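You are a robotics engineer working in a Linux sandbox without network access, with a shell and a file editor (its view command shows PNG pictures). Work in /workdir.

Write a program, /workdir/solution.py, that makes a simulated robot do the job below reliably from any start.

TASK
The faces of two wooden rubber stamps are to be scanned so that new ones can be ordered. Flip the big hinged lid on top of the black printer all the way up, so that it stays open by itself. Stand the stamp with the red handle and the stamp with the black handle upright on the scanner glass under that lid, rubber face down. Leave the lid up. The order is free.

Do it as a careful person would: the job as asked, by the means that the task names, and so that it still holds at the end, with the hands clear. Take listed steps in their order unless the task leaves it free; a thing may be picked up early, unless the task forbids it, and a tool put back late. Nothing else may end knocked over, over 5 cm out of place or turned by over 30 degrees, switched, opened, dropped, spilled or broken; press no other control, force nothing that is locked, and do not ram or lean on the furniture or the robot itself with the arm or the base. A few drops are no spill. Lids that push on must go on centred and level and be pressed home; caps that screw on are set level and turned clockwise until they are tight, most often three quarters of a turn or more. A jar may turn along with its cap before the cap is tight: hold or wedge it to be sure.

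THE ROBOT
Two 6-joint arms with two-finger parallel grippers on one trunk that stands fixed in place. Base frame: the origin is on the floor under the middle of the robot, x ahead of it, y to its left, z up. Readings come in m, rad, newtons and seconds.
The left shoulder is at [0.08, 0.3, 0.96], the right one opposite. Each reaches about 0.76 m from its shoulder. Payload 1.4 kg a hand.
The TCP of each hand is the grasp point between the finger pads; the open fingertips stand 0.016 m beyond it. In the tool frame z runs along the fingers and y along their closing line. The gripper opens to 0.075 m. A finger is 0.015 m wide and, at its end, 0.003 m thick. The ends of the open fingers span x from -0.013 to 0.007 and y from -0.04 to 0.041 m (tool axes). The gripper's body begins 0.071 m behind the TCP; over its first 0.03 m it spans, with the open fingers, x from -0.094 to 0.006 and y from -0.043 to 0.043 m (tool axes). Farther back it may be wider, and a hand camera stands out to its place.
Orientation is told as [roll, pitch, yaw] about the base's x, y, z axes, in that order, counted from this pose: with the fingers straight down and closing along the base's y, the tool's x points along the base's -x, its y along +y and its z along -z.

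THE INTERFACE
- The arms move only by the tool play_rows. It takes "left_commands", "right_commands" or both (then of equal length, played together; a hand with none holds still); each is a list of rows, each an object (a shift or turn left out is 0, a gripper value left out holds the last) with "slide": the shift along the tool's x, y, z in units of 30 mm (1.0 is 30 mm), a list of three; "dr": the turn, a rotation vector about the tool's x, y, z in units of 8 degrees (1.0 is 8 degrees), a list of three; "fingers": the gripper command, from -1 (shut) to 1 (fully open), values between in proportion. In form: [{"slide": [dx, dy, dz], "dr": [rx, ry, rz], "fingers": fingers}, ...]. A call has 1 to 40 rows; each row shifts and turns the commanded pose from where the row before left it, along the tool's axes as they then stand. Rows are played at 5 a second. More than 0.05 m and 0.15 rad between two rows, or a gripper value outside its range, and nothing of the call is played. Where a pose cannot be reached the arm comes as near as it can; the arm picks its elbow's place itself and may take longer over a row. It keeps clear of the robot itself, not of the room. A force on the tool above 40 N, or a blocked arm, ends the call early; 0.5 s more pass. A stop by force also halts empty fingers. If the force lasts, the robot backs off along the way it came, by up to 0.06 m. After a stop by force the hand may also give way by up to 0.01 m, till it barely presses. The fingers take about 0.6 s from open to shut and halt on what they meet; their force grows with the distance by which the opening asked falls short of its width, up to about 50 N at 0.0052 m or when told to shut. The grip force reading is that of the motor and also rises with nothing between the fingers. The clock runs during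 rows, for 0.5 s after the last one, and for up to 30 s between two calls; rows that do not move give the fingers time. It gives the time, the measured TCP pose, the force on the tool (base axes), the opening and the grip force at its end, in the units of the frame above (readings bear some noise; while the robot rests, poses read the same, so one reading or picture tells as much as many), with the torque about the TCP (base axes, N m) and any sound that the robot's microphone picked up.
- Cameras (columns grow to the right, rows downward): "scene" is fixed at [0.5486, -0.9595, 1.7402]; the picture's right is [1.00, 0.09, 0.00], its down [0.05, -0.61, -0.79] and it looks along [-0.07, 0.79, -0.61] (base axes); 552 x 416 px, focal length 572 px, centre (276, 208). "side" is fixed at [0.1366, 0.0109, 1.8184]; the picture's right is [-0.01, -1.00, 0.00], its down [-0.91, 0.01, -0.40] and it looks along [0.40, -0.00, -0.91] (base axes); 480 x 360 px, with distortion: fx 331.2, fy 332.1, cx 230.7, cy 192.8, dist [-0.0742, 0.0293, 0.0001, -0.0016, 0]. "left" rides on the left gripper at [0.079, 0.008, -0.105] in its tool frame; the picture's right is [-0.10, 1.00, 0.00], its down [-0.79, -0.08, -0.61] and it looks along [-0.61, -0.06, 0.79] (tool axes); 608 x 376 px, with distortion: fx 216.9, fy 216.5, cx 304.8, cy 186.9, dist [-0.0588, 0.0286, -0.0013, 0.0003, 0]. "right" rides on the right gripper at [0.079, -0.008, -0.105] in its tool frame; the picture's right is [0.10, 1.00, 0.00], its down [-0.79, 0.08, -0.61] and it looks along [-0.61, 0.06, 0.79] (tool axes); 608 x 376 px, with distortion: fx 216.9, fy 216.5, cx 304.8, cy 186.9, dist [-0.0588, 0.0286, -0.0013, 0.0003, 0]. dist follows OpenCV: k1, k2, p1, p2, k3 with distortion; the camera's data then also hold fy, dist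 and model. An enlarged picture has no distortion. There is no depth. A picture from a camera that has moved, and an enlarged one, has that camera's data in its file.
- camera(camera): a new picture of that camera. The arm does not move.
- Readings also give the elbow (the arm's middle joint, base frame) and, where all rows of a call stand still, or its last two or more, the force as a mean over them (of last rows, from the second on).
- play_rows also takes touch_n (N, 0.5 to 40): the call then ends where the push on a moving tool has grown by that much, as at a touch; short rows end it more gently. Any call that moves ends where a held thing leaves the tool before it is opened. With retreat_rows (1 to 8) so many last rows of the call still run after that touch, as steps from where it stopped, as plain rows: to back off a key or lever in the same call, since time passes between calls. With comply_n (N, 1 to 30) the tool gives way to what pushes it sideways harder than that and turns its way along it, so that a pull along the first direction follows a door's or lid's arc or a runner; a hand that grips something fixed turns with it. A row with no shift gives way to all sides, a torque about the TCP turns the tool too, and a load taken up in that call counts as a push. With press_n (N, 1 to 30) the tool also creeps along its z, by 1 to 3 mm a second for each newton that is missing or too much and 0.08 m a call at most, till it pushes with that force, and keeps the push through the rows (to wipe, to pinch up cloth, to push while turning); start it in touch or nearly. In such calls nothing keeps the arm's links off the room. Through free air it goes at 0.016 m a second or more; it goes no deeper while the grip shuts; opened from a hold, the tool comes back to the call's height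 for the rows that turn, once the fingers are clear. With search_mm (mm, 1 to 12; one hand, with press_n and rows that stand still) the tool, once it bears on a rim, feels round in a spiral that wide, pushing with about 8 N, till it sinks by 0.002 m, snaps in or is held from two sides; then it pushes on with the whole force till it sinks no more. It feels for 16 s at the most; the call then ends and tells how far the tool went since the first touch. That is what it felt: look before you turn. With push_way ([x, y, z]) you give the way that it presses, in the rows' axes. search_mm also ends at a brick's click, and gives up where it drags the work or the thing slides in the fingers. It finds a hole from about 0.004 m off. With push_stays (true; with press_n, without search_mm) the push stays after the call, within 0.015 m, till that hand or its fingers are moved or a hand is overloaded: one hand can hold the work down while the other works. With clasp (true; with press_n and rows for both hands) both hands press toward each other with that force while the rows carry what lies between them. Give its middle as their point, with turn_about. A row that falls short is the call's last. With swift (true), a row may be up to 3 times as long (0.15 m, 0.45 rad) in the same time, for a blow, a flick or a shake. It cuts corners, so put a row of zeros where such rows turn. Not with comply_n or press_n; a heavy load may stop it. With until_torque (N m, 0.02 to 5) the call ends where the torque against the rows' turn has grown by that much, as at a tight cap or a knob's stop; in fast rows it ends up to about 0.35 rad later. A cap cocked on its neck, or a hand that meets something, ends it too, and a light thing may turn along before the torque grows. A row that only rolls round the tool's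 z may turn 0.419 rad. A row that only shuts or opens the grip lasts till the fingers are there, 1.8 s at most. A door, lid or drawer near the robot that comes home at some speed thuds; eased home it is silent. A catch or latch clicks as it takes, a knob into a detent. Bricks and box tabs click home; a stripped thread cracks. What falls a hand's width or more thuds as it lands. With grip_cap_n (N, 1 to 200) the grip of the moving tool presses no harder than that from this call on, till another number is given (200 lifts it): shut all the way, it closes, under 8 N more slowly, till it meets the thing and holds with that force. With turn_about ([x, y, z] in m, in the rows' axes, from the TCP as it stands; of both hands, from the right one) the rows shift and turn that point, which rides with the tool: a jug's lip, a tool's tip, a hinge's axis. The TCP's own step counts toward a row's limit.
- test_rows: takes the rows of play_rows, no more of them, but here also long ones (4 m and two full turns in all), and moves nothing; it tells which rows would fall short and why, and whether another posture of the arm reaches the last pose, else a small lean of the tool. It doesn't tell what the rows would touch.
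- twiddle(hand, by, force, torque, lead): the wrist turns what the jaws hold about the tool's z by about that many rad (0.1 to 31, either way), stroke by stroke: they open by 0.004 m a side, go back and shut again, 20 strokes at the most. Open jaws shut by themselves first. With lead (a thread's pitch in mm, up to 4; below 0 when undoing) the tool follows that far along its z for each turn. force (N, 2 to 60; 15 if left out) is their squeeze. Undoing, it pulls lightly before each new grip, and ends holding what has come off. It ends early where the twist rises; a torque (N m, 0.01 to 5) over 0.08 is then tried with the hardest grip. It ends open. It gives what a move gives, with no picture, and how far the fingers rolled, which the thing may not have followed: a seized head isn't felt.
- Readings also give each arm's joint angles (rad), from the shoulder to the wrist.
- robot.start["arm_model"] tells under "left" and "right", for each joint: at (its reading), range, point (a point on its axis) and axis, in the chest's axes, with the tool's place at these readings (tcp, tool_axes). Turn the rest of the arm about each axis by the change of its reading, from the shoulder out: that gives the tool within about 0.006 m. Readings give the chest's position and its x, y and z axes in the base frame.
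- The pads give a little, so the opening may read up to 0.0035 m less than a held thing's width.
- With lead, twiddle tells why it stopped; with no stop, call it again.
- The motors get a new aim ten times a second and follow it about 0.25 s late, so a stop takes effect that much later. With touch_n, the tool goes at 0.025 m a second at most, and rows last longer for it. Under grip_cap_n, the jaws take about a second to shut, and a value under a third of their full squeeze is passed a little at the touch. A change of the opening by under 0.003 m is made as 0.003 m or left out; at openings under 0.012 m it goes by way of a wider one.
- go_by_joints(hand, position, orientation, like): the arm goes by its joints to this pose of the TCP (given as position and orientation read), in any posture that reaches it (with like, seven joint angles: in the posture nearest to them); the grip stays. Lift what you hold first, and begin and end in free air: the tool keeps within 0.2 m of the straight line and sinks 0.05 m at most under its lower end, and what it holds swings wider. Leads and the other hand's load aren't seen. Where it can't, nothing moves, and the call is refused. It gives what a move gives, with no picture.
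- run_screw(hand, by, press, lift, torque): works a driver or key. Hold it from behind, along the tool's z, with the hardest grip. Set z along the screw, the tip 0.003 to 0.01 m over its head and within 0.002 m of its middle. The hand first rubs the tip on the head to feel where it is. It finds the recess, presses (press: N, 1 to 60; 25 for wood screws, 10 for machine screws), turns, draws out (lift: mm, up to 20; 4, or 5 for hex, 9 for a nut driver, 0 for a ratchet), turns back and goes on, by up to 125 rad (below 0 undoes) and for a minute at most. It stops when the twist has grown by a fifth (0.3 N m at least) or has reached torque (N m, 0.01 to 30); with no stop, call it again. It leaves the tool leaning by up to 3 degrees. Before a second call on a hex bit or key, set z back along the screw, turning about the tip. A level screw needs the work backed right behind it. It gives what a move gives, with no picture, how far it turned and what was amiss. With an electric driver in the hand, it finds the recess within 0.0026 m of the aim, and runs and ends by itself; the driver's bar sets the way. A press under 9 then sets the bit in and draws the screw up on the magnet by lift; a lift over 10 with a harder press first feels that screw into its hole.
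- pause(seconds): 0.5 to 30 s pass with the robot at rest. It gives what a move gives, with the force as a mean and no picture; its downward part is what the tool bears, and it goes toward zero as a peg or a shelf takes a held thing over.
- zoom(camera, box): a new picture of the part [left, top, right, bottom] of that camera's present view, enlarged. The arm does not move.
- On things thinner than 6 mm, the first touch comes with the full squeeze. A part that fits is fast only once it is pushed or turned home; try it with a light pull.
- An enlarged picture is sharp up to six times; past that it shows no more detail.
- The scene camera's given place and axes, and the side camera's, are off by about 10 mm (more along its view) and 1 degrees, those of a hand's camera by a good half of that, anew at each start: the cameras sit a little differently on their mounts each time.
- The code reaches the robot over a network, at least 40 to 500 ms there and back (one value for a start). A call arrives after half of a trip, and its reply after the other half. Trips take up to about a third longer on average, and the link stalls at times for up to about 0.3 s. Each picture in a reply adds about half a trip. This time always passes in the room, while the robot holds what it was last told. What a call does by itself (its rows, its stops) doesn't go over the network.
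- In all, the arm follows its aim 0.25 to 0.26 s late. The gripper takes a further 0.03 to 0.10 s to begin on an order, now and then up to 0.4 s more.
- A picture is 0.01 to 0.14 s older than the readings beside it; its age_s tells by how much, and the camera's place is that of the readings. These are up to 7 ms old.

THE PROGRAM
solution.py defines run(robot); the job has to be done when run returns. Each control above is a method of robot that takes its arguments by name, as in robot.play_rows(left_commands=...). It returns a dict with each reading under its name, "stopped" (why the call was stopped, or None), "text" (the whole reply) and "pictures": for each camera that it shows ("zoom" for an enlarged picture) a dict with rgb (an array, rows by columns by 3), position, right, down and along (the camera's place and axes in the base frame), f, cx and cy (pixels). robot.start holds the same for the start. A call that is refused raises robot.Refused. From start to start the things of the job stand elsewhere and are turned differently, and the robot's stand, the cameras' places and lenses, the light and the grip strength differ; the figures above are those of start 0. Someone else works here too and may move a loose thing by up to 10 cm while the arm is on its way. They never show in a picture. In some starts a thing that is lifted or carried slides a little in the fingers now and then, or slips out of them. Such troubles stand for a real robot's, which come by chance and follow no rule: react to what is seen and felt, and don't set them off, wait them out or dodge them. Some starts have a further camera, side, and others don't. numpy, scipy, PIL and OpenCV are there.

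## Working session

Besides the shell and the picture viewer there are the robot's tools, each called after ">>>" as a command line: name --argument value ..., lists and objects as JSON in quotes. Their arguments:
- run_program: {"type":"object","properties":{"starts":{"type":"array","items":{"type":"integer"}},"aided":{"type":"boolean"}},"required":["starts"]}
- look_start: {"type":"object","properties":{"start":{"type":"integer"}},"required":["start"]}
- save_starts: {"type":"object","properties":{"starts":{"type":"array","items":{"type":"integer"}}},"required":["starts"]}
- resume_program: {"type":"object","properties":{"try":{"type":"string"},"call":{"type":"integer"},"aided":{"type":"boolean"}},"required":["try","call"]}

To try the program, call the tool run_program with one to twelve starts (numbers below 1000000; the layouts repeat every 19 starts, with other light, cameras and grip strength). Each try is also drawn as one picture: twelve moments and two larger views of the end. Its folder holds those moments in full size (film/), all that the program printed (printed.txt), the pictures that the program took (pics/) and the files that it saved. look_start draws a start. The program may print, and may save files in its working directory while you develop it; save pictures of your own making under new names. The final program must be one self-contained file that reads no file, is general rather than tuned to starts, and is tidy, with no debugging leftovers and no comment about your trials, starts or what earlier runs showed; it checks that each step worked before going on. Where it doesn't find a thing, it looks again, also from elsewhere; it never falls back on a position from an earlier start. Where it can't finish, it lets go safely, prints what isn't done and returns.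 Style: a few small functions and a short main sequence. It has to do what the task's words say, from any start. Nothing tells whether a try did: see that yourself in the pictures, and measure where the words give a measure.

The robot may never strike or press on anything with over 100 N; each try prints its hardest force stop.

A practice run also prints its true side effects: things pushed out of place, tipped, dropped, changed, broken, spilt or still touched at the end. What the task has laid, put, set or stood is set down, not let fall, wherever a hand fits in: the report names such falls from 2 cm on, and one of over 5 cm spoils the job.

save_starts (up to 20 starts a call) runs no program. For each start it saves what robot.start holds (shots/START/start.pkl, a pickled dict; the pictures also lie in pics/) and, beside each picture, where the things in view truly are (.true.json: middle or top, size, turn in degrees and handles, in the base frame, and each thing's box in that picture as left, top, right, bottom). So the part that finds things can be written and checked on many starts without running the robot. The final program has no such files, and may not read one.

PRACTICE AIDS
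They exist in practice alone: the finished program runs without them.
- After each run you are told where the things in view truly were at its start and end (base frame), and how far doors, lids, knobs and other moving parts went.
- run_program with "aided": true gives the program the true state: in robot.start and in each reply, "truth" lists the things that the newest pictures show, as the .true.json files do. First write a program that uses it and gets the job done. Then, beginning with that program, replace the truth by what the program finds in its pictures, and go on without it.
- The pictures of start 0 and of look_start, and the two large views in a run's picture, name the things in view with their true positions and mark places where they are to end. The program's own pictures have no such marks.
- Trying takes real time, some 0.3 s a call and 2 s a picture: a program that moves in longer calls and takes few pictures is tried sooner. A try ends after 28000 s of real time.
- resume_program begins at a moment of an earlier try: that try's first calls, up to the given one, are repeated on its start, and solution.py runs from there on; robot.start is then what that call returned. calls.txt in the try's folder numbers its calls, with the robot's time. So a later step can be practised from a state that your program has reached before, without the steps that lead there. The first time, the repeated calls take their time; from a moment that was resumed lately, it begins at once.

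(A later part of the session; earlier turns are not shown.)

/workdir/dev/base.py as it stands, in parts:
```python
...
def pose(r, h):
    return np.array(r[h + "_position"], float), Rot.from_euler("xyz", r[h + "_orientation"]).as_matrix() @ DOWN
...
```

View /tmp/m2.png

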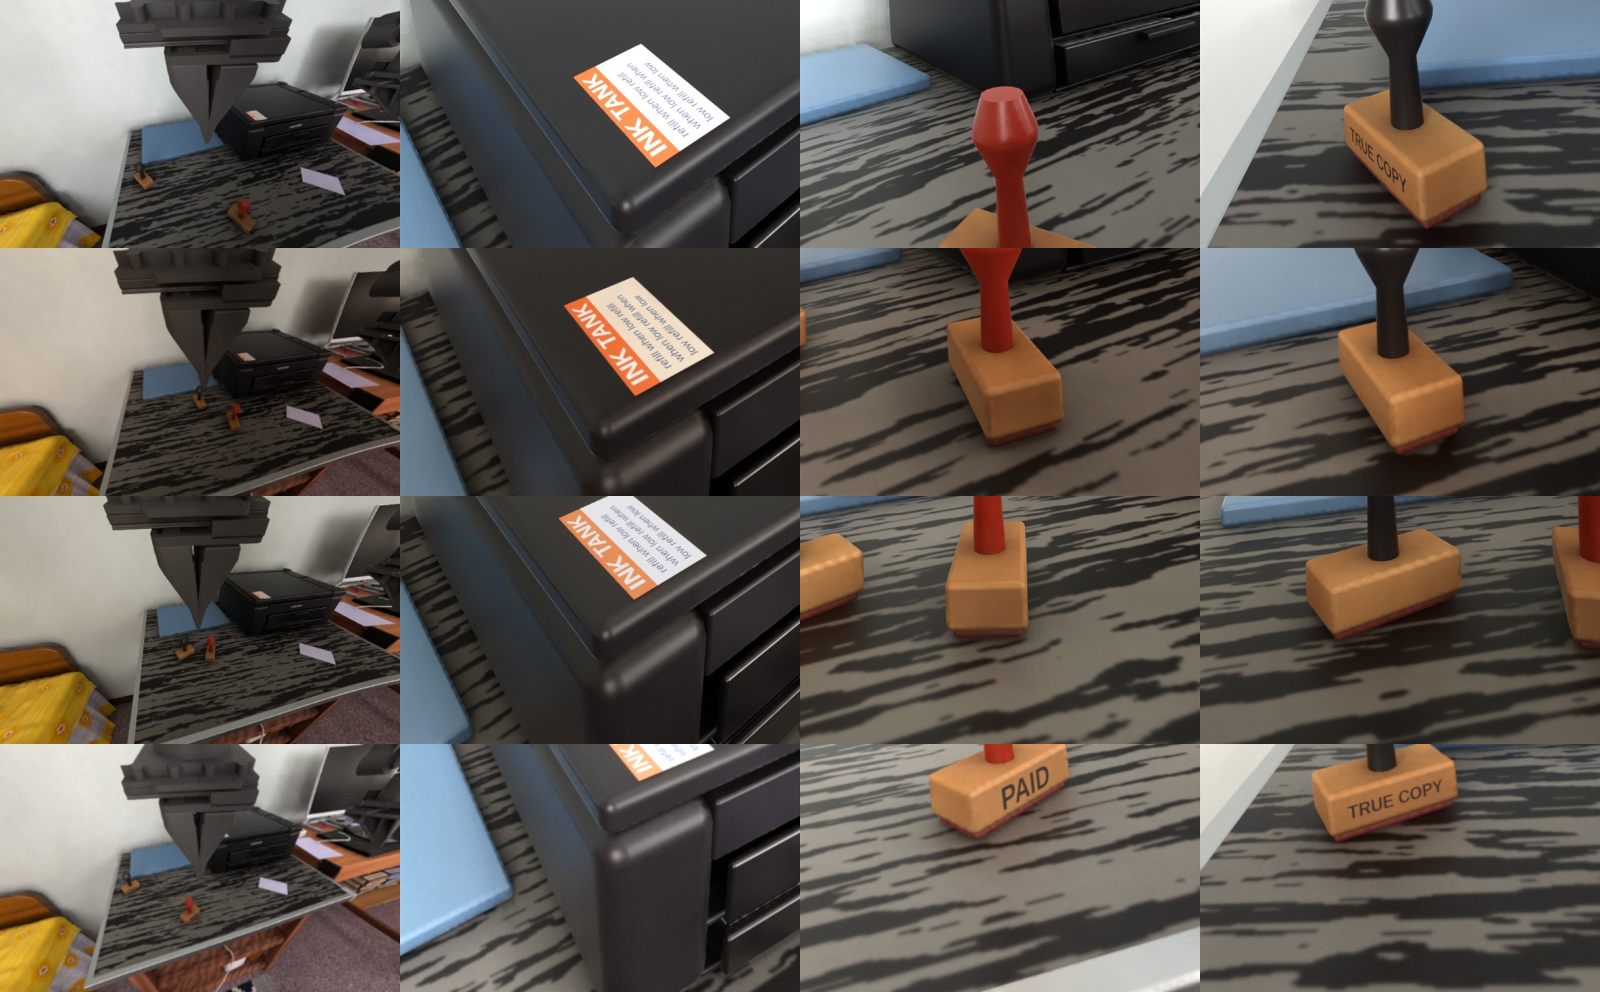

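```bash
cd /workdir; cat > /tmp/a.py <<'E'
import pickle, numpy as np, cv2
np.set_printoptions(precision=4, suppress=True, linewidth=200)
exec(open('dev/base.py').read())
for s in range(19):
    r=pickle.load(open(f'shots/{s}/start.pkl','rb'))
    p,R=pose(r,'left'); c=r['pictures']['left']
    print(s, c['rgb'].shape, c['f'],c['fy'],c['cx'],c['cy'], R.T@(c['position']-p), R.T@c['along'], R.T@c['right'], list(r['pictures']))
for s in (2,12,16,22,36):
    D=pickle.load(open(f'runs/019_start{s}/data.pkl','rb'))
    p,R=D[0]['pose']; c=D[0]['pic']
    print(s, c['rgb'].shape, c['f'],c['fy'],c['cx'],c['cy'], R.T@(c['position']-p), R.T@c['along'], R.T@c['right'])
E
python /tmp/a.py
```

```text
0 (376, 608, 3) 216.9 216.5 304.8 186.9 [ 0.079   0.0061 -0.105 ] [-0.6104 -0.0592  0.7899] [-0.0961  0.9953  0.0005] ['scene', 'right', 'left', 'side']
1 (376, 608, 3) 216.9 216.5 304.8 186.9 [ 0.0788  0.0088 -0.1055] [-0.6105 -0.0594  0.7897] [-0.0969  0.9953 -0.    ] ['scene', 'right', 'left', 'side']
2 (376, 608, 3) 216.9 216.5 304.8 186.9 [ 0.0781  0.0088 -0.1054] [-0.6099 -0.0602  0.7901] [-0.0967  0.9953  0.0011] ['scene', 'right', 'left', 'side']
3 (376, 608, 3) 216.9 216.5 304.8 186.9 [ 0.0782  0.0076 -0.1053] [-0.6096 -0.0585  0.7906] [-0.096   0.9954 -0.0002] ['scene', 'right', 'left', 'side']
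4 (376, 608, 3) 216.9 216.5 304.8 186.9 [ 0.0774  0.0075 -0.1055] [-0.6099 -0.06    0.7902] [-0.0968  0.9953  0.0007] ['scene', 'right', 'left', 'side']
5 (376, 608, 3) 216.9 216.5 304.8 186.9 [ 0.0791  0.0064 -0.105 ] [-0.6095 -0.0584  0.7908] [-0.0965  0.9953 -0.0009] ['scene', 'right', 'left', 'side']
6 (376, 608, 3) 216.9 216.5 304.8 186.9 [ 0.0805  0.008  -0.1051] [-0.6094 -0.0604  0.7905] [-0.098   0.9951  0.0005] ['scene', 'right', 'left', 'side']
7 (376, 608, 3) 216.9 216.5 304.8 186.9 [ 0.079   0.0092 -0.1052] [-0.61   -0.0594  0.7903] [-0.0967  0.9953  0.0002] ['scene', 'right', 'left', 'side']
8 (376, 608, 3) 216.9 216.5 304.8 186.9 [ 0.0804  0.0067 -0.1056] [-0.6085 -0.0609  0.7911] [-0.1002  0.995  -0.0003] ['scene', 'right', 'left', 'side']
9 (376, 608, 3) 216.9 216.5 304.8 186.9 [ 0.0802  0.0089 -0.1053] [-0.6084 -0.0597  0.7913] [-0.0967  0.9953  0.0007] ['scene', 'right', 'left', 'side']
10 (376, 608, 3) 216.9 216.5 304.8 186.9 [ 0.0806  0.009  -0.1054] [-0.6104 -0.0603  0.7899] [-0.0967  0.9953  0.0013] ['scene', 'right', 'left', 'side']
11 (376, 608, 3) 216.9 216.5 304.8 186.9 [ 0.0797  0.009  -0.1053] [-0.6087 -0.0579  0.7912] [-0.0973  0.9952 -0.0021] ['scene', 'right', 'left', 'side']
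12 (376, 608, 3) 216.9 216.5 304.8 186.9 [ 0.0806  0.007  -0.1054] [-0.6098 -0.0582  0.7903] [-0.0951  0.9954 -0.    ] ['scene', 'right', 'left', 'side']
13 (376, 608, 3) 216.9 216.5 304.8 186.9 [ 0.0782  0.0071 -0.1052] [-0.6089 -0.0604  0.791 ] [-0.0961  0.9953  0.002 ] ['scene', 'right', 'left', 'side']
14 (376, 608, 3) 216.9 216.5 304.8 186.9 [ 0.0781  0.0067 -0.1055] [-0.6088 -0.0579  0.7913] [-0.096   0.9954 -0.0011] ['scene', 'right', 'left', 'side']
15 (376, 608, 3) 216.9 216.5 304.8 186.9 [ 0.0797  0.0065 -0.105 ] [-0.6093 -0.0596  0.7906] [-0.0978  0.9952 -0.0003] ['scene', 'right', 'left', 'side']
16 (376, 608, 3) 216.9 216.5 304.8 186.9 [ 0.0791  0.0094 -0.1053] [-0.6083 -0.0591  0.7916] [-0.0983  0.9951 -0.0014] ['scene', 'right', 'left', 'side']
17 (376, 608, 3) 216.9 216.5 304.8 186.9 [ 0.0787  0.0095 -0.1054] [-0.6103 -0.0586  0.7899] [-0.096   0.9954 -0.0003] ['scene', 'right', 'left', 'side']
18 (376, 608, 3) 216.9 216.5 304.8 186.9 [ 0.0781  0.0081 -0.1053] [-0.6098 -0.0586  0.7904] [-0.0959  0.9953 -0.0002] ['scene', 'right', 'left', 'side']
2 (376, 608, 3) 216.9 216.5 304.8 186.9 [ 0.0779  0.0086 -0.1048] [-0.6094 -0.0591  0.7906] [-0.0951  0.9955  0.0012]
12 (376, 608, 3) 216.9 216.5 304.8 186.9 [ 0.0802  0.0072 -0.1055] [-0.6093 -0.0584  0.7908] [-0.0958  0.9953 -0.0003]
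16 (376, 608, 3) 216.9 216.5 304.8 186.9 [ 0.0792  0.0092 -0.1056] [-0.6077 -0.06    0.7919] [-0.0994  0.995  -0.0008]
22 (376, 608, 3) 216.9 216.5 304.8 186.9 [ 0.0785  0.0066 -0.1048] [-0.6105 -0.0591  0.7899] [-0.0963  0.9954 -0.    ]
36 (376, 608, 3) 216.9 216.5 304.8 186.9 [ 0.0803  0.0071 -0.1062] [-0.6097 -0.0596  0.7904] [-0.0966  0.9954  0.0005]
```

```bash
cd /workdir; cat > /tmp/a.py <<'E'
import pickle, numpy as np, cv2
exec(open('dev/base.py').read())
r=pickle.load(open('shots/0/start.pkl','rb')); print(r['arm_model']['left']['range'])
def balance(rgb):
    f=cv2.GaussianBlur(rgb.astype(np.float32),(0,0),0.8)+4
    px=f[::4,::4].reshape(-1,3); px=px[(px.max(1)>30)&(px.max(1)<245)]
    g=np.median(px/px[:,1:2],axis=0)
    return f/g,g
rows=[]
for s in (2,12,16,22,36):
    D=pickle.load(open(f'runs/019_start{s}/data.pkl','rb'))
    print(s,[np.round(balance(d[k]['rgb'])[1][[0,2]],2).tolist() for d in D for k in ('pic','zoom') if k in d])
    row=[]
    for im in [D[0]['pic']['rgb'],D[1]['zoom']['rgb'],D[2]['zoom']['rgb'],D[4]['zoom']['rgb']]:
        f,g=balance(im); R,G,B=f.transpose(2,0,1)
        sat=(R-B)/R; hue=(G-B)/np.maximum(R-B,1)
        out=(im*0.6).astype(np.uint8)
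        out[(sat>0.4)&(hue>0.27)&(hue<0.62)&(R>40)]=(0,255,0)
        out[(sat>0.4)&(hue<=0.27)&(R>40)]=(255,0,255)
        row.append(cv2.resize(out[::-1,::-1],(400,248),interpolation=cv2.INTER_AREA))
    rows.append(np.hstack(row))
cv2.imwrite('/tmp/m2.png',np.vstack(rows)[...,::-1])
E
python /tmp/a.py
```

```text
[[-2.58309, 3.01942], [-1.53589, 2.05949], [0.0, 0.0], [0.03491, 3.05433], [-1.53589, 1.53589], [0.03491, 3.10669], [-2.05949, 2.05949]]
2 [[1.0199999809265137, 1.0099999904632568], [0.9700000286102295, 1.0199999809265137], [0.9700000286102295, 1.059999942779541], [1.0099999904632568, 1.0], [1.0099999904632568, 0.9900000095367432], [1.0, 1.0099999904632568], [1.0, 0.9900000095367432], [1.0, 1.0199999809265137], [1.0199999809265137, 0.9900000095367432], [0.9700000286102295, 1.0299999713897705], [1.0099999904632568, 1.0299999713897705]]
12 [[1.0199999809265137, 0.9800000190734863], [0.9900000095367432, 0.9800000190734863], [0.9900000095367432, 1.0099999904632568], [0.9900000095367432, 0.9800000190734863], [1.0299999713897705, 0.949999988079071], [1.0, 0.9700000286102295], [1.0299999713897705, 0.9399999976158142], [0.9900000095367432, 0.9700000286102295], [1.0, 0.9700000286102295], [0.9900000095367432, 0.9700000286102295], [0.9900000095367432, 0.9800000190734863]]
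16 [[1.1200000047683716, 0.9100000262260437], [1.059999942779541, 0.9200000166893005], [1.0800000429153442, 0.9399999976158142], [1.090000033378601, 0.9100000262260437], [1.1299999952316284, 0.8700000047683716], [1.090000033378601, 0.9200000166893005], [1.1299999952316284, 0.8799999952316284], [1.059999942779541, 0.9200000166893005], [1.100000023841858, 0.8899999856948853], [1.059999942779541, 0.9200000166893005], [1.0700000524520874, 0.9300000071525574]]
22 [[1.0700000524520874, 0.9200000166893005], [1.0299999713897705, 0.9200000166893005], [1.0499999523162842, 0.9599999785423279], [1.0399999618530273, 0.9200000166893005], [1.0700000524520874, 0.8899999856948853], [1.0399999618530273, 0.9200000166893005], [1.0700000524520874, 0.8899999856948853], [1.0399999618530273, 0.9200000166893005], [1.0700000524520874, 0.8899999856948853], [1.0399999618530273, 0.9200000166893005], [1.0399999618530273, 0.9100000262260437]]
36 [[1.059999942779541, 0.9599999785423279], [1.0099999904632568, 0.9599999785423279], [1.0399999618530273, 1.0099999904632568], [1.0399999618530273, 0.949999988079071], [1.0499999523162842, 0.9300000071525574], [1.0499999523162842, 0.9399999976158142], [1.059999942779541, 0.9300000071525574], [1.0199999809265137, 0.949999988079071], [1.0499999523162842, 0.9300000071525574], [1.0199999809265137, 0.949999988079071], [1.0299999713897705, 0.949999988079071]]
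```

View /tmp/m2.png

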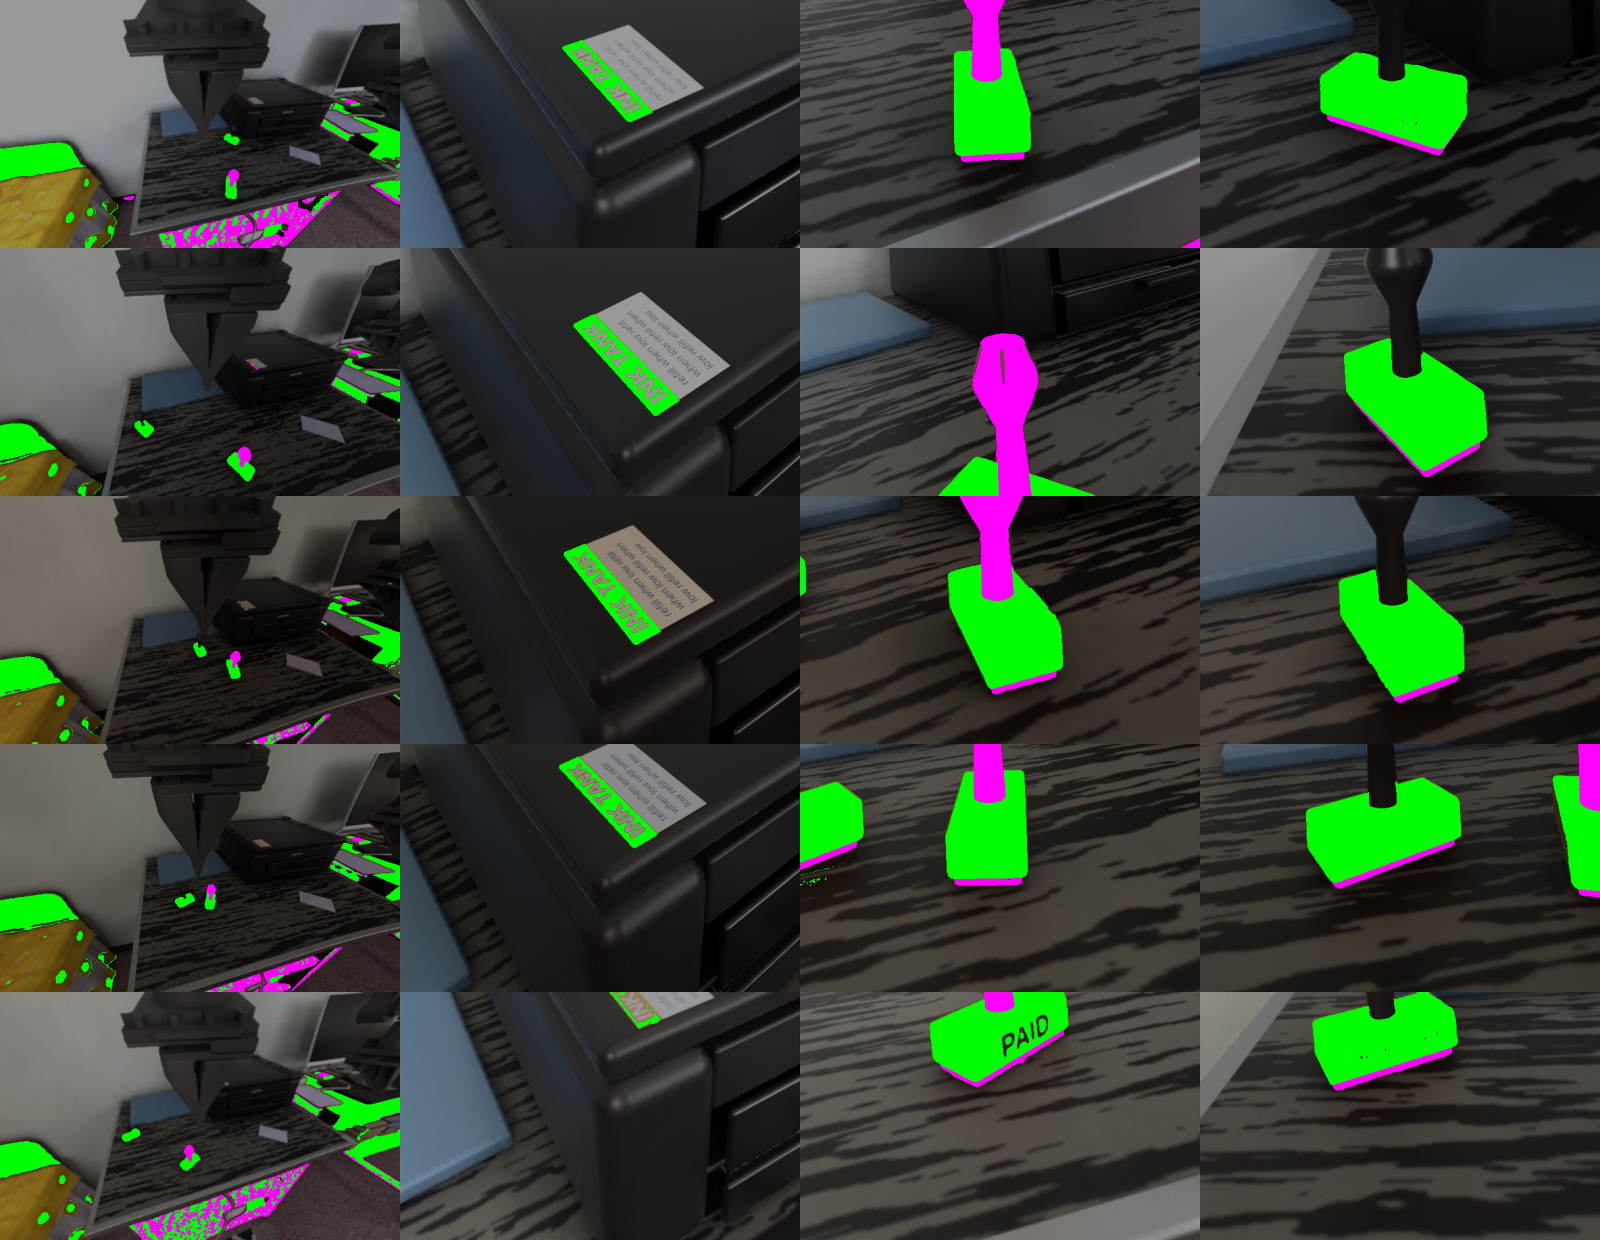

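```bash
cd /workdir; cat > dev/vis0.py <<'E'
import pickle, numpy as np, cv2, itertools
from scipy.optimize import least_squares
exec(open('dev/base.py').read())
def masks(rgb):
    f=cv2.GaussianBlur(rgb.astype(np.float32),(0,0),0.8)+4
    px=f[::4,::4].reshape(-1,3); px=px[(px.max(1)>30)&(px.max(1)<245)]
    f/=np.median(px/px[:,1:2],axis=0)
    R,G,B=f.transpose(2,0,1)
    sat=(R-B)/R; hue=(G-B)/np.maximum(R-B,1)
    strong=(sat>0.42)&(R>40)
    return f, strong&(hue>0.27)&(hue<0.62), strong&(hue<=0.27)
def axes(pic): return np.array([pic['right'],pic['down'],pic['along']])
def flat(pic,uv):
    K=np.array([[pic['f'],0,pic['cx']],[0,pic.get('fy',pic['f']),pic['cy']],[0,0,1]],float)
    return cv2.undistortPoints(np.array(uv,float).reshape(-1,1,2),K,np.array(pic.get('dist',np.zeros(5)),float)).reshape(-1,2)
A=np.linspace(0,2*np.pi,72,endpoint=False); WAYS=np.array([np.cos(A),np.sin(A)])
SIGNS=np.array(list(itertools.product((-1,1),repeat=3)))
def support(pic,x,half,r):
    P=x[:3]+Rot.from_euler('zxy',x[3:6]).apply(SIGNS*(np.array(half)-r).clip(0))
    c=(P-pic['position'])@axes(pic).T
    u=c[:,:2]/c[:,2:]@WAYS
    return (u+r/c[:,2:]*np.sqrt(1+u**2)).max(0)
def blob(mask):
    m=cv2.morphologyEx(mask.astype(np.uint8),cv2.MORPH_OPEN,np.ones((3,3)))
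    cs,_=cv2.findContours(m,cv2.RETR_EXTERNAL,cv2.CHAIN_APPROX_NONE)
    h,w=mask.shape
    cs=[c[:,0] for c in cs if cv2.contourArea(c)>1500]
    cs=[c for c in cs if c.min()>0 and c[:,0].max()<w-1 and c[:,1].max()<h-1]
    return min(cs,key=lambda c:np.linalg.norm(c.mean(0)-[w/2,h/2])) if cs else None
if __name__=='__main__':
    V=[];L=[]
    for s in (2,12,16,22,36):
        for d in pickle.load(open(f'runs/019_start{s}/data.pkl','rb')):
            if 'zoom' not in d: continue
            z=d['zoom']; f,wood,red=masks(z['rgb'])
            if d['tag']=='label':
                c=blob((f[...,0]>0.65*np.percentile(f[...,0],99)))
                if c is None: continue
                L.append((s,d,(flat(z,c)@WAYS).max(0)+0.5/z['f']))
            else:
                c=blob(wood)
                if c is None: print(s,d['tag'],'none'); continue
                V.append((s,d,(flat(z,c)@WAYS).max(0)+0.5/z['f']))
    def fit(d,h,half,r,x0):
        z=d['zoom']
        return least_squares(lambda x:np.r_[(support(z,x,half,r)-h)/0.001,x[4:]/0.1],x0,loss='soft_l1',x_scale=[.01,.01,.01,.1,.1,.1])
    def x0(d):
        t=d['truth'][d['tag'].split(' ',1)[1]]; return np.r_[t['centre'][:2],0.731,np.radians(t['yaw']),0,0]
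    for half,r in [((.026,.013,.008),.002),((.026,.013,.009),.002),((.026,.013,.0095),.002),((.026,.013,.010),.002),((.026,.013,.009),.001),((.026,.013,.009),.003),((.026,.014,.009),.002),((.026,.012,.009),.002)]:
        print(half,r,round(sum(fit(d,h,half,r,x0(d)).cost for s,d,h in V),1))
    for s,d,h in V:
        f=fit(d,h,(.026,.013,.009),.002,x0(d)); e=f.x-x0(d); z=d['zoom']
        print(s,d['tag'][:10],np.round(e[:3]*1000,1),np.round(np.degrees(e[3:]),1),round(f.cost,1),'range err',round(1000*(np.linalg.norm(f.x[:3]-z['position'])-np.linalg.norm(x0(d)[:3]-z['position'])),1))
    for half in [(.025,.016,0),(.025,.017,0),(.025,.0175,0),(.025,.018,0),(.025,.019,0),(.025,.02,0)]:
        print(half)
        for s,d,h in L:
            X=np.r_[d['P'],0,0,0]; f=fit(d,h,half,0,X); e=f.x-X; z=d['zoom']
            print('  ',s,np.round(e[:3]*1000,1),np.round(np.degrees(e[3:]),1),round(f.cost,1),'range',round(1000*(np.linalg.norm(f.x[:3]-z['position'])),1),round(1000*np.linalg.norm(X[:3]-z['position']),1))
E
python dev/vis0.py
```

```text
12 hover paid stamp none
12 near paid stamp none
12 near true copy stamp none
16 near paid stamp none
16 near true copy stamp none
36 hover paid stamp none
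36 hover true copy stamp none
(0.026, 0.013, 0.008) 0.002 473.3
(0.026, 0.013, 0.009) 0.002 944.1
(0.026, 0.013, 0.0095) 0.002 1233.6
(0.026, 0.013, 0.01) 0.002 1547.9
(0.026, 0.013, 0.009) 0.001 1101.7
(0.026, 0.013, 0.009) 0.003 963.3
(0.026, 0.014, 0.009) 0.002 923.1
(0.026, 0.012, 0.009) 0.002 1110.0
2 hover paid [14.9 -3.5  2.4] [-1.   3.8  1.1] 6.1 range err 12.4
2 near paid  [13.4 -3.8  2. ] [-1.1  4.   1.1] 13.2 range err 10.9
2 hover true [16.6 -7.7  3.1] [1.3 7.8 1. ] 73.7 range err 15.0
2 near true  [13.2 -7.3  3.6] [0.9 8.3 0.6] 85.4 range err 11.3
12 hover true [ 1.7 -3.1 -9.6] [3.2 1.8 3. ] 129.7 range err 5.8
16 hover paid [ 4.4 -2.7 -2.1] [1.8 2.3 1.4] 116.6 range err 5.6
16 hover true [ 3.2  0.3 -1.4] [1.4 2.2 2.4] 142.4 range err 3.3
22 hover paid [ 6.1  0.1 13.7] [-0.5  2.3  0.5] 9.1 range err -0.5
22 near paid  [ 3.6  0.3 11.9] [-0.5  2.5  0.8] 18.6 range err -2.9
22 hover true [ 7.9  3.3 12.4] [-2.6 -1.5  4.3] 69.9 range err 1.5
22 near true  [ 4.7  2.7 10.9] [-2.1 -1.8  4.7] 95.8 range err -1.7
36 near paid  [17.5 -8.8 17.6] [-1.  -5.2 -0.6] 102.9 range err 8.9
36 near true  [14.9  3.9 20.2] [-0.9 -5.2  2.1] 80.7 range err 4.5
(0.025, 0.016, 0)
   2 [  6.  -18.6  10.7] [-4.1 -0.3  0.2] 10.9 range 213.0 207.6
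   12 [ -8.3 -16.8   7.1] [-1.2 -2.5  2.7] 17.6 range 201.7 204.6
   16 [ -2.  -14.7  10.9] [-2.3 -1.1  2.1] 12.3 range 201.7 204.8
(0.025, 0.017, 0)
   2 [ 11.5 -22.9   5.6] [-2.9  0.8 -1.7] 8.5 range 221.7 207.6
   12 [ -4.1 -20.4   1.9] [ 0.1 -0.9  0.5] 13.3 range 209.2 204.6
   16 [  2.8 -18.4   5.4] [-1.   0.3 -0.2] 9.3 range 209.8 204.8
(0.025, 0.0175, 0)
   2 [ 14.  -24.9   3.2] [-2.3  1.5 -2.6] 8.1 range 225.7 207.6
   12 [ -2.2 -22.1  -0.5] [ 0.7  0.  -0.6] 12.7 range 212.7 204.6
   16 [  5.  -20.1   2.8] [-0.4  1.1 -1.3] 9.8 range 213.6 204.8
(0.025, 0.018, 0)
   2 [ 16.5 -26.8   0.8] [-1.7  2.1 -3.5] 8.4 range 229.7 207.6
   12 [ -0.4 -23.7  -2.7] [ 1.3  0.9 -1.6] 13.1 range 216.0 204.6
   16 [  7.1 -21.7   0.4] [ 0.1  1.9 -2.3] 11.5 range 217.2 204.8
(0.025, 0.019, 0)
   2 [ 21.2 -30.5  -3.5] [-0.6  3.5 -5.2] 10.9 range 237.0 207.6
   12 [  2.9 -26.6  -6.8] [ 2.4  2.8 -3.4] 15.9 range 222.0 204.6
   16 [ 11.  -24.7  -4.1] [ 1.2  3.6 -4.1] 17.0 range 223.9 204.8
(0.025, 0.02, 0)
   2 [ 25.3 -33.8  -7.4] [ 0.5  4.8 -6.7] 14.9 range 243.6 207.6
   12 [  5.7 -29.2 -10.4] [ 3.4  4.8 -4.9] 21.5 range 227.3 204.6
   16 [ 14.4 -27.4  -8.1] [ 2.1  5.3 -5.7] 23.8 range 229.8 204.8
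```

```bash
cd /workdir; cat > /tmp/a.py <<'E'
src=open('dev/vis0.py').read().split("    for half,r in")[0]
exec(src)
X0=np.concatenate([x0(d) for s,d,h in V])
def res(v):
    return np.concatenate([np.r_[(support(d['zoom'],v[4+6*i:10+6*i],(.026,v[0],v[1]),v[2])+v[3]/d['zoom']['f']*0-h)/0.001,v[8+6*i:10+6*i]/0.1] for i,(s,d,h) in enumerate(V)])
f=least_squares(res,np.r_[.013,.008,.002,0,X0],loss='soft_l1',x_scale='jac')
print(f.x[:4],f.cost)
half=(.026,f.x[0],f.x[1]); r=f.x[2]
for s,d,h in V:
    f=fit(d,h,half,r,x0(d)); e=f.x-x0(d); z=d['zoom']
    print(s,d['tag'][:10],np.round(e[:3]*1000,1),np.round(np.degrees(e[3:]),1),round(f.cost,1),'range err',round(1000*(np.linalg.norm(f.x[:3]-z['position'])-np.linalg.norm(x0(d)[:3]-z['position'])),1))
E
python /tmp/a.py
```

```text
12 hover paid stamp none
12 near paid stamp none
12 near true copy stamp none
16 near paid stamp none
16 near true copy stamp none
36 hover paid stamp none
36 hover true copy stamp none
[ 0.0125  0.0075  0.0018 -0.    ] 822.3755120176189
2 hover paid [ 8.6 -0.6  5.6] [-1.2  2.9 -0.8] 3.7 range err 4.9
2 near paid  [ 9.2 -1.7  4.6] [-1.3  3.2 -0.7] 7.3 range err 5.5
2 hover true [10.6 -4.4  6.3] [-1.4  1.5 -2.1] 18.5 range err 7.5
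2 near true  [ 9.5 -4.8  6. ] [-1.8  0.8 -2.7] 22.6 range err 6.3
12 hover true [-8.6 -3.8 -3.6] [ 1.2 -0.2  1.6] 67.4 range err -6.2
16 hover paid [-3.4  1.2  2.5] [0.9 1.2 0.5] 88.2 range err -4.3
16 hover true [-6.3  2.8  3.9] [0.  0.6 1.9] 109.7 range err -7.8
22 hover paid [-0.2  2.  16.6] [-0.4  1.6 -1.4] 2.8 range err -7.7
22 near paid  [-0.3  1.5 14.2] [-0.5  1.7 -1.2] 5.9 range err -7.6
22 hover true [ 2.5  3.6 14.7] [-0.3  1.8 -2.8] 11.1 range err -4.4
22 near true  [ 1.   2.7 12.9] [-0.   1.9 -2.9] 14.6 range err -5.9
36 near paid  [10.4 -7.7 20.7] [ 1.5 -1.6 -4.6] 20.2 range err 1.2
36 near true  [11.9  3.  21.4] [ 1.2 -0.8 -4.9] 24.4 range err 1.2
```

```bash
cd /workdir; cat > dev/vis1.py <<'E'
exec(open('dev/vis0.py').read().split("if __name__")[0])
def rim(pic,c):
    hull=cv2.convexHull(c); h,w=pic['rgb'].shape[:2]
    c=c[np.linspace(0,len(c)-1,min(len(c),160)).astype(int)]
    keep=[cv2.pointPolygonTest(hull,(float(u),float(v)),True)<2 and 0<u<w-1 and 0<v<h-1 for u,v in c]
    return flat(pic,c[keep])
def gaps(pic,pts,x,half,r):
    P=x[:3]+Rot.from_euler('zxy',x[3:6]).apply(SIGNS*(np.array(half)-r).clip(0))
    c=(P-pic['position'])@axes(pic).T
    u=c[:,:2]/c[:,2:]
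    u=u[cv2.convexHull(u.astype(np.float32),returnPoints=False)[:,0]]
    e=np.roll(u,-1,0)-u; n=e[:,::-1]*[1,-1]/np.linalg.norm(e,axis=1,keepdims=True)
    return (pts@n.T-(u*n).sum(1)).max(1)+0.5/pic['f']-r/c[:,2].mean()
def blob(mask):
    m=cv2.morphologyEx(mask.astype(np.uint8),cv2.MORPH_OPEN,np.ones((3,3)))
    cs,_=cv2.findContours(m,cv2.RETR_EXTERNAL,cv2.CHAIN_APPROX_NONE)
    h,w=mask.shape
    cs=[c[:,0] for c in cs if cv2.contourArea(c)>3000]
    return min(cs,key=lambda c:np.linalg.norm(c.mean(0)-[w/2,h/2])) if cs else None
def fit(d,h,half,r,x0):
    z=d['zoom']
    return least_squares(lambda x:np.r_[gaps(z,h,x,half,r)/0.002,x[4:]/0.05],x0,loss='soft_l1',x_scale=[.01,.01,.01,.1,.1,.1])
def x0(d):
    t=d['truth'][d['tag'].split(' ',1)[1]]; return np.r_[t['centre'][:2],0.731,np.radians(t['yaw']),0,0]
if __name__=='__main__':
    V=[];L=[]
    for s in (2,12,16,22,36):
        for d in pickle.load(open(f'runs/019_start{s}/data.pkl','rb')):
            if 'zoom' not in d: continue
            z=d['zoom']; f,wood,red=masks(z['rgb'])
            if d['tag']=='label':
                c=blob((f[...,0]>0.65*np.percentile(f[...,0],99)))
                if c is not None: L.append((s,d,rim(z,c)))
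            else:
                c=blob(wood)
                if c is not None and (s!=12 or 'paid' not in d['tag']): V.append((s,d,rim(z,c)))
    X0=np.concatenate([fit(d,h,(.026,.013,.008),.002,x0(d)).x for s,d,h in V])
    def res(v):
        return np.concatenate([np.r_[gaps(d['zoom'],h,v[3+6*i:9+6*i],(.026,v[0],v[1]),v[2])/0.002,v[7+6*i:9+6*i]/0.05] for i,(s,d,h) in enumerate(V)])
    f=least_squares(res,np.r_[.013,.008,.002,X0],loss='soft_l1',x_scale='jac',max_nfev=25)
    print(f.x[:3]*1000,f.cost)
    half=(.026,f.x[0],f.x[1]); r=f.x[2]
    for s,d,h in V:
        f=fit(d,h,half,r,x0(d)); e=f.x-x0(d); z=d['zoom']
        print(s,d['tag'][:10],len(h),np.round(e[:3]*1000,1),np.round(np.degrees(e[3:]),1),round(f.cost,1),'range err',round(1000*(np.linalg.norm(f.x[:3]-z['position'])-np.linalg.norm(x0(d)[:3]-z['position'])),1))
    for half in [(.025,.016,0),(.025,.017,0),(.025,.0175,0),(.025,.018,0),(.025,.019,0)]:
        print(half)
        for s,d,h in L:
            X=np.r_[d['P']+[0,-.02,0],0,0,0]; f=fit(d,h,half,0,X); e=f.x-X; z=d['zoom']
            print('  ',s,np.round(e[:3]*1000,1),np.round(np.degrees(e[3:]),1),round(f.cost,1),'range',round(1000*(np.linalg.norm(f.x[:3]-z['position'])),1),round(1000*np.linalg.norm(X[:3]-z['position']),1))
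E
python dev/vis1.py
```

```text
[12.6594  6.7065 -0.9071] 215.0168829210366
2 hover paid 127 [14.8 -3.4  2.7] [-1.2  2.3 -1.4] 11.2 range err 12.2
2 near paid  127 [14.7 -4.2  1.7] [-1.2  2.7 -1.9] 17.2 range err 12.2
2 hover true 128 [17.5 -7.8  2.9] [-1.2  1.7 -2.7] 9.0 range err 15.9
2 near true  137 [14.9 -7.9  2.8] [-0.7  1.9 -2.9] 17.9 range err 13.2
12 hover true 129 [ 2.1 -3.1 -9.2] [2.2 1.  0.1] 6.2 range err 5.9
12 near true  76 [-1.6 -5.9 -7.6] [0.9 0.3 0.4] 8.2 range err 2.5
16 hover paid 121 [ 5.9 -3.7 -2.2] [ 1.3  0.5 -2. ] 13.8 range err 7.2
16 near paid  83 [ 2.4 -3.4 -0.7] [ 1.  -0.2 -1.5] 18.7 range err 3.5
16 hover true 125 [ 5.8 -0.6 -2.2] [ 1.5  1.7 -1. ] 9.6 range err 6.1
16 near true  83 [ 1.7 -1.  -0.8] [ 1.1  2.  -0.3] 12.2 range err 2.1
22 hover paid 126 [ 7.4 -0.6 13.3] [-0.9  0.7 -2.4] 9.2 range err 1.0
22 near paid  120 [ 4.6 -0.3 11.9] [-0.7  1.4 -1.9] 21.7 range err -1.9
22 hover true 130 [ 9.   2.9 12.1] [-0.4  1.4 -2.8] 5.7 range err 2.7
22 near true  136 [ 5.7  2.3 10.6] [-0.7  1.  -2.1] 9.4 range err -0.7
36 hover paid 115 [20.6 -8.  22.5] [ 0.9 -2.2 -4.9] 7.6 range err 11.2
36 near paid  133 [16.4 -8.9 18.4] [ 0.8 -2.6 -4.7] 18.5 range err 7.6
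36 hover true 125 [19.4  6.  23.7] [ 1.2 -0.8 -4.7] 5.6 range err 9.0
36 near true  140 [15.8  3.9 20.1] [ 1.1 -1.  -4.2] 13.6 range err 5.4
(0.025, 0.016, 0)
   2 [ 4.   2.8 12.5] [-4.4 -0.4  0.7] 4.6 range 210.0 216.4
   12 [-9.9  4.3  9. ] [-1.5 -2.8  3.1] 6.5 range 199.0 212.7
   16 [-3.7  6.4 12.8] [-2.5 -1.4  2.6] 6.0 range 198.9 212.5
   22 [ 3.5  2.4 22.4] [-3.3 -2.7  0.5] 4.8 range 196.6 210.4
   36 [15.4 -9.7 30.9] [-0.  -4.7 -1.4] 2.4 range 201.0 205.4
(0.025, 0.017, 0)
   2 [ 9.6 -1.4  7.3] [-3.   0.9 -1.4] 2.6 range 218.8 216.4
   12 [-5.6  0.7  3.7] [ 0.  -1.   0.6] 2.1 range 206.7 212.7
   16 [1.3 2.8 7.1] [-1.   0.2  0.2] 2.4 range 207.3 212.5
   22 [ 8.  -1.4 17.6] [-1.9 -1.1 -1.7] 2.6 range 204.2 210.4
   36 [ 23.1 -14.9  24.1] [-0.  -4.7 -1.4] 2.4 range 212.4 205.4
(0.025, 0.0175, 0)
   2 [12.3 -3.4  4.9] [-2.3  1.6 -2.4] 2.5 range 222.9 216.4
   12 [-3.6 -1.   1.3] [ 0.8  0.  -0.5] 1.6 range 210.2 212.7
   16 [3.5 1.1 4.5] [-0.4  1.  -1. ] 2.2 range 211.1 212.5
   22 [10.1 -3.1 15.3] [-1.2 -0.2 -2.8] 2.4 range 207.7 210.4
   36 [ 75.  -55.7 -29.1] [56.7 22.7 77.5] 34.6 range 296.4 205.4
(0.025, 0.018, 0)
   2 [14.8 -5.3  2.6] [-1.6  2.3 -3.4] 2.9 range 226.8 216.4
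   12 [-1.8 -2.5 -0.9] [ 1.5  1.  -1.5] 2.1 range 213.4 212.7
   16 [ 5.7 -0.5  2.1] [ 0.3  1.9 -2.1] 2.9 range 214.7 212.5
   22 [12.  -4.8 13.3] [-0.5  0.7 -3.8] 2.8 range 211.0 210.4
   36 [-37.7  25.1  61.2] [-50.3   7.9  29.7] 151.8 range 131.7 205.4
(0.025, 0.019, 0)
   2 [19.4 -8.9 -1.7] [-0.3  3.8 -5.1] 5.0 range 234.0 216.4
   12 [ 1.4 -5.2 -4.9] [ 2.8  3.2 -3.4] 5.5 range 219.2 212.7
   16 [ 9.6 -3.5 -2.4] [ 1.6  3.8 -4.2] 6.3 range 221.4 212.5
   22 [15.5 -7.8  9.5] [ 0.7  2.5 -5.6] 4.9 range 216.9 210.4
   36 [-75.   23.8  92.5] [-24.2  -1.1  48.7] 28.3 range 88.8 205.4
```

```bash
cd /workdir; cat > /tmp/a.py <<'E'
src=open('dev/vis1.py').read().split("    X0=np.concatenate")[0]
exec(src)
g0=gaps
for half,r,px in [((.026,.013,.008),.002,1),((.026,.013,.008),.002,2),((.026,.013,.008),.001,1),((.026,.013,.0075),.002,1.5),((.026,.013,.0075),.001,1.5),((.026,.013,.0075),.0005,1.5),((.026,.013,.007),.001,1.5),((.026,.013,.007),.0,1.5),((.025,.0125,.007),.001,1.5),((.025,.0122,.0066),.0,1.5),((.025,.012,.0065),.0,1.5)]:
    gaps=lambda pic,pts,x,half,r: g0(pic,pts,x,half,r)-px/pic['f']
    E={};c=0
    for s,d,h in V:
        f=fit(d,h,half,r,x0(d)); z=d['zoom']; c+=f.cost
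        E[s,d['tag']]=(f.x-x0(d),1000*(np.linalg.norm(f.x[:3]-z['position'])-np.linalg.norm(x0(d)[:3]-z['position'])))
    dx=[1000*(E[s,t][0]-E[s,t.replace('hover','near')][0])[0] for s,t in E if 'hover' in t]
    print(half,r,px,'cost',round(c),'dx',np.round(np.mean(dx),1),np.round(np.std(dx),1),'range',[round(float(np.mean([v[1] for k,v in E.items() if k[0]==s])),1) for s in (2,12,16,22,36)],'pitch',[round(float(np.degrees(np.mean([v[0][5] for k,v in E.items() if k[0]==s]))),1) for s in (2,12,16,22,36)])
E
python /tmp/a.py
```

```text
(0.026, 0.013, 0.008) 0.002 1 cost 495 dx 2.9 1.5 range [12.0, 1.4, 1.3, -1.3, 5.7] pitch [-2.0, 0.5, -0.9, -1.6, -3.0]
(0.026, 0.013, 0.008) 0.002 2 cost 2894 dx 10.0 18.0 range [14.7, 4.0, 3.9, 1.0, -5.6] pitch [-2.0, 0.4, -1.1, -1.3, -23.8]
(0.026, 0.013, 0.008) 0.001 1 cost 2982 dx 11.1 20.7 range [15.2, 7.7, 7.1, 1.9, -6.9] pitch [-1.1, 0.2, -1.6, -0.3, -17.8]
(0.026, 0.013, 0.0075) 0.002 1.5 cost 503 dx 3.1 1.6 range [12.2, -0.9, -0.2, -1.4, 5.3] pitch [-3.2, 0.5, -0.7, -3.2, -5.0]
(0.026, 0.013, 0.0075) 0.001 1.5 cost 378 dx 3.9 1.2 range [15.5, 5.0, 5.5, 1.9, 8.6] pitch [-2.3, 0.1, -1.5, -1.9, -3.3]
(0.026, 0.013, 0.0075) 0.0005 1.5 cost 2743 dx 11.2 19.5 range [17.1, 8.1, 8.4, 3.5, -4.3] pitch [-1.9, -0.0, -1.8, -1.3, -23.5]
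(0.026, 0.013, 0.007) 0.001 1.5 cost 2930 dx 11.3 21.8 range [14.3, 1.4, 2.8, 0.7, -8.9] pitch [-3.5, 0.2, -1.2, -3.6, -16.3]
(0.026, 0.013, 0.007) 0.0 1.5 cost 285 dx 4.6 1.1 range [17.6, 7.5, 8.5, 3.9, 10.5] pitch [-2.6, -0.1, -1.9, -2.3, -3.8]
(0.025, 0.0125, 0.007) 0.001 1.5 cost 373 dx 1.5 1.2 range [7.2, -4.0, -3.1, -5.8, 0.5] pitch [-2.8, 0.2, -1.3, -2.7, -4.3]
(0.025, 0.0122, 0.0066) 0.0 1.5 cost 262 dx 1.4 0.9 range [7.2, -3.4, -2.6, -5.7, 1.6] pitch [-2.5, 0.4, -1.1, -2.6, -4.6]
(0.025, 0.012, 0.0065) 0.0 1.5 cost 261 dx 0.8 0.9 range [5.4, -6.0, -5.2, -7.3, 0.6] pitch [-2.4, 0.7, -0.5, -2.8, -5.3]
```

```bash
cd /workdir; ls runs/016_start12/pics runs/016_start17/pics | grep png; python - <<'E'
import glob,cv2,numpy as np
ims=[]
for s in (12,17,5):
    for c in ('right','left'):
        f=sorted(glob.glob(f'runs/016_start{s}/pics/*_{c}.png'))[-1]; ims.append(cv2.imread(f)[::-1,::-1])
    f=sorted(glob.glob(f'runs/016_start{s}/pics/*_scene.png'))[-1]; ims.append(cv2.resize(cv2.imread(f),(500,376)))
cv2.imwrite('/tmp/m2.png',np.vstack([np.hstack(ims[i:i+3]) for i in (0,3,6)]))
E
```

```text
000_left.png
000_right.png
000_scene.png
000_side.png
050_right.png
051_left.png
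052_scene.png
000_left.png
000_right.png
000_scene.png
000_side.png
045_right.png
046_left.png
047_scene.png
```

View /tmp/m2.png

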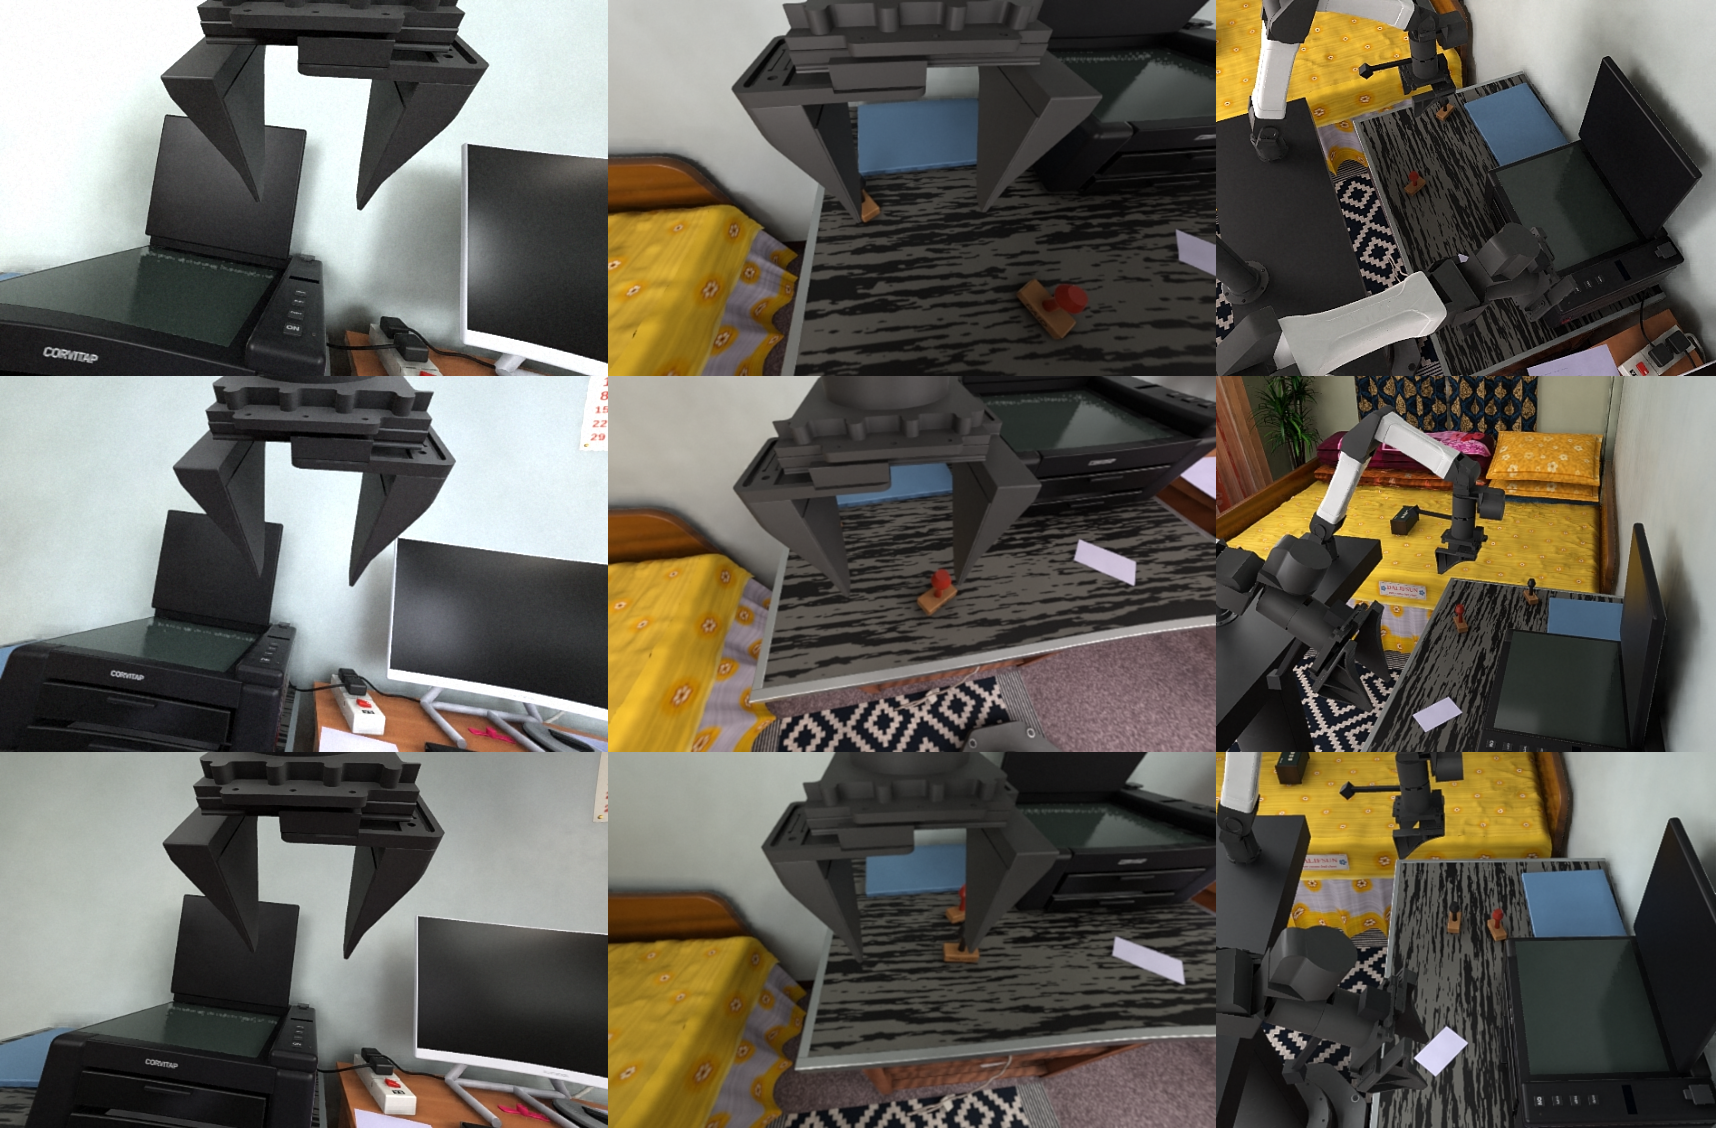

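```bash
cd /workdir; cat > /tmp/a.py <<'E'
exec(open('dev/vis0.py').read().split("if __name__")[0])
import glob
rows=[]
for run in ('016_start12','016_start17','016_start5','015_start0','015_start8'):
    row=[]
    for c in ('right','left'):
        fs=sorted(glob.glob(f'runs/{run}/pics/*_{c}.png'))
        im=cv2.imread(fs[-1])[::-1,::-1,::-1].copy()
        f,_,_=masks(im); f=cv2.GaussianBlur(f,(0,0),1.5); R,G,B=f.transpose(2,0,1)
        g=(2*G-R-B)/(R+G+B)
        row.append(cv2.applyColorMap(np.clip(128+g*1000,0,255).astype(np.uint8),cv2.COLORMAP_JET))
    rows.append(cv2.resize(np.hstack(row),None,fx=0.7,fy=0.7,interpolation=cv2.INTER_AREA))
rows.append(rows[0]*0)
cv2.imwrite('/tmp/m2.png',np.hstack([np.vstack(rows[:3]),np.vstack(rows[3:])]))
E
python /tmp/a.py
```

```text
(no output)
```

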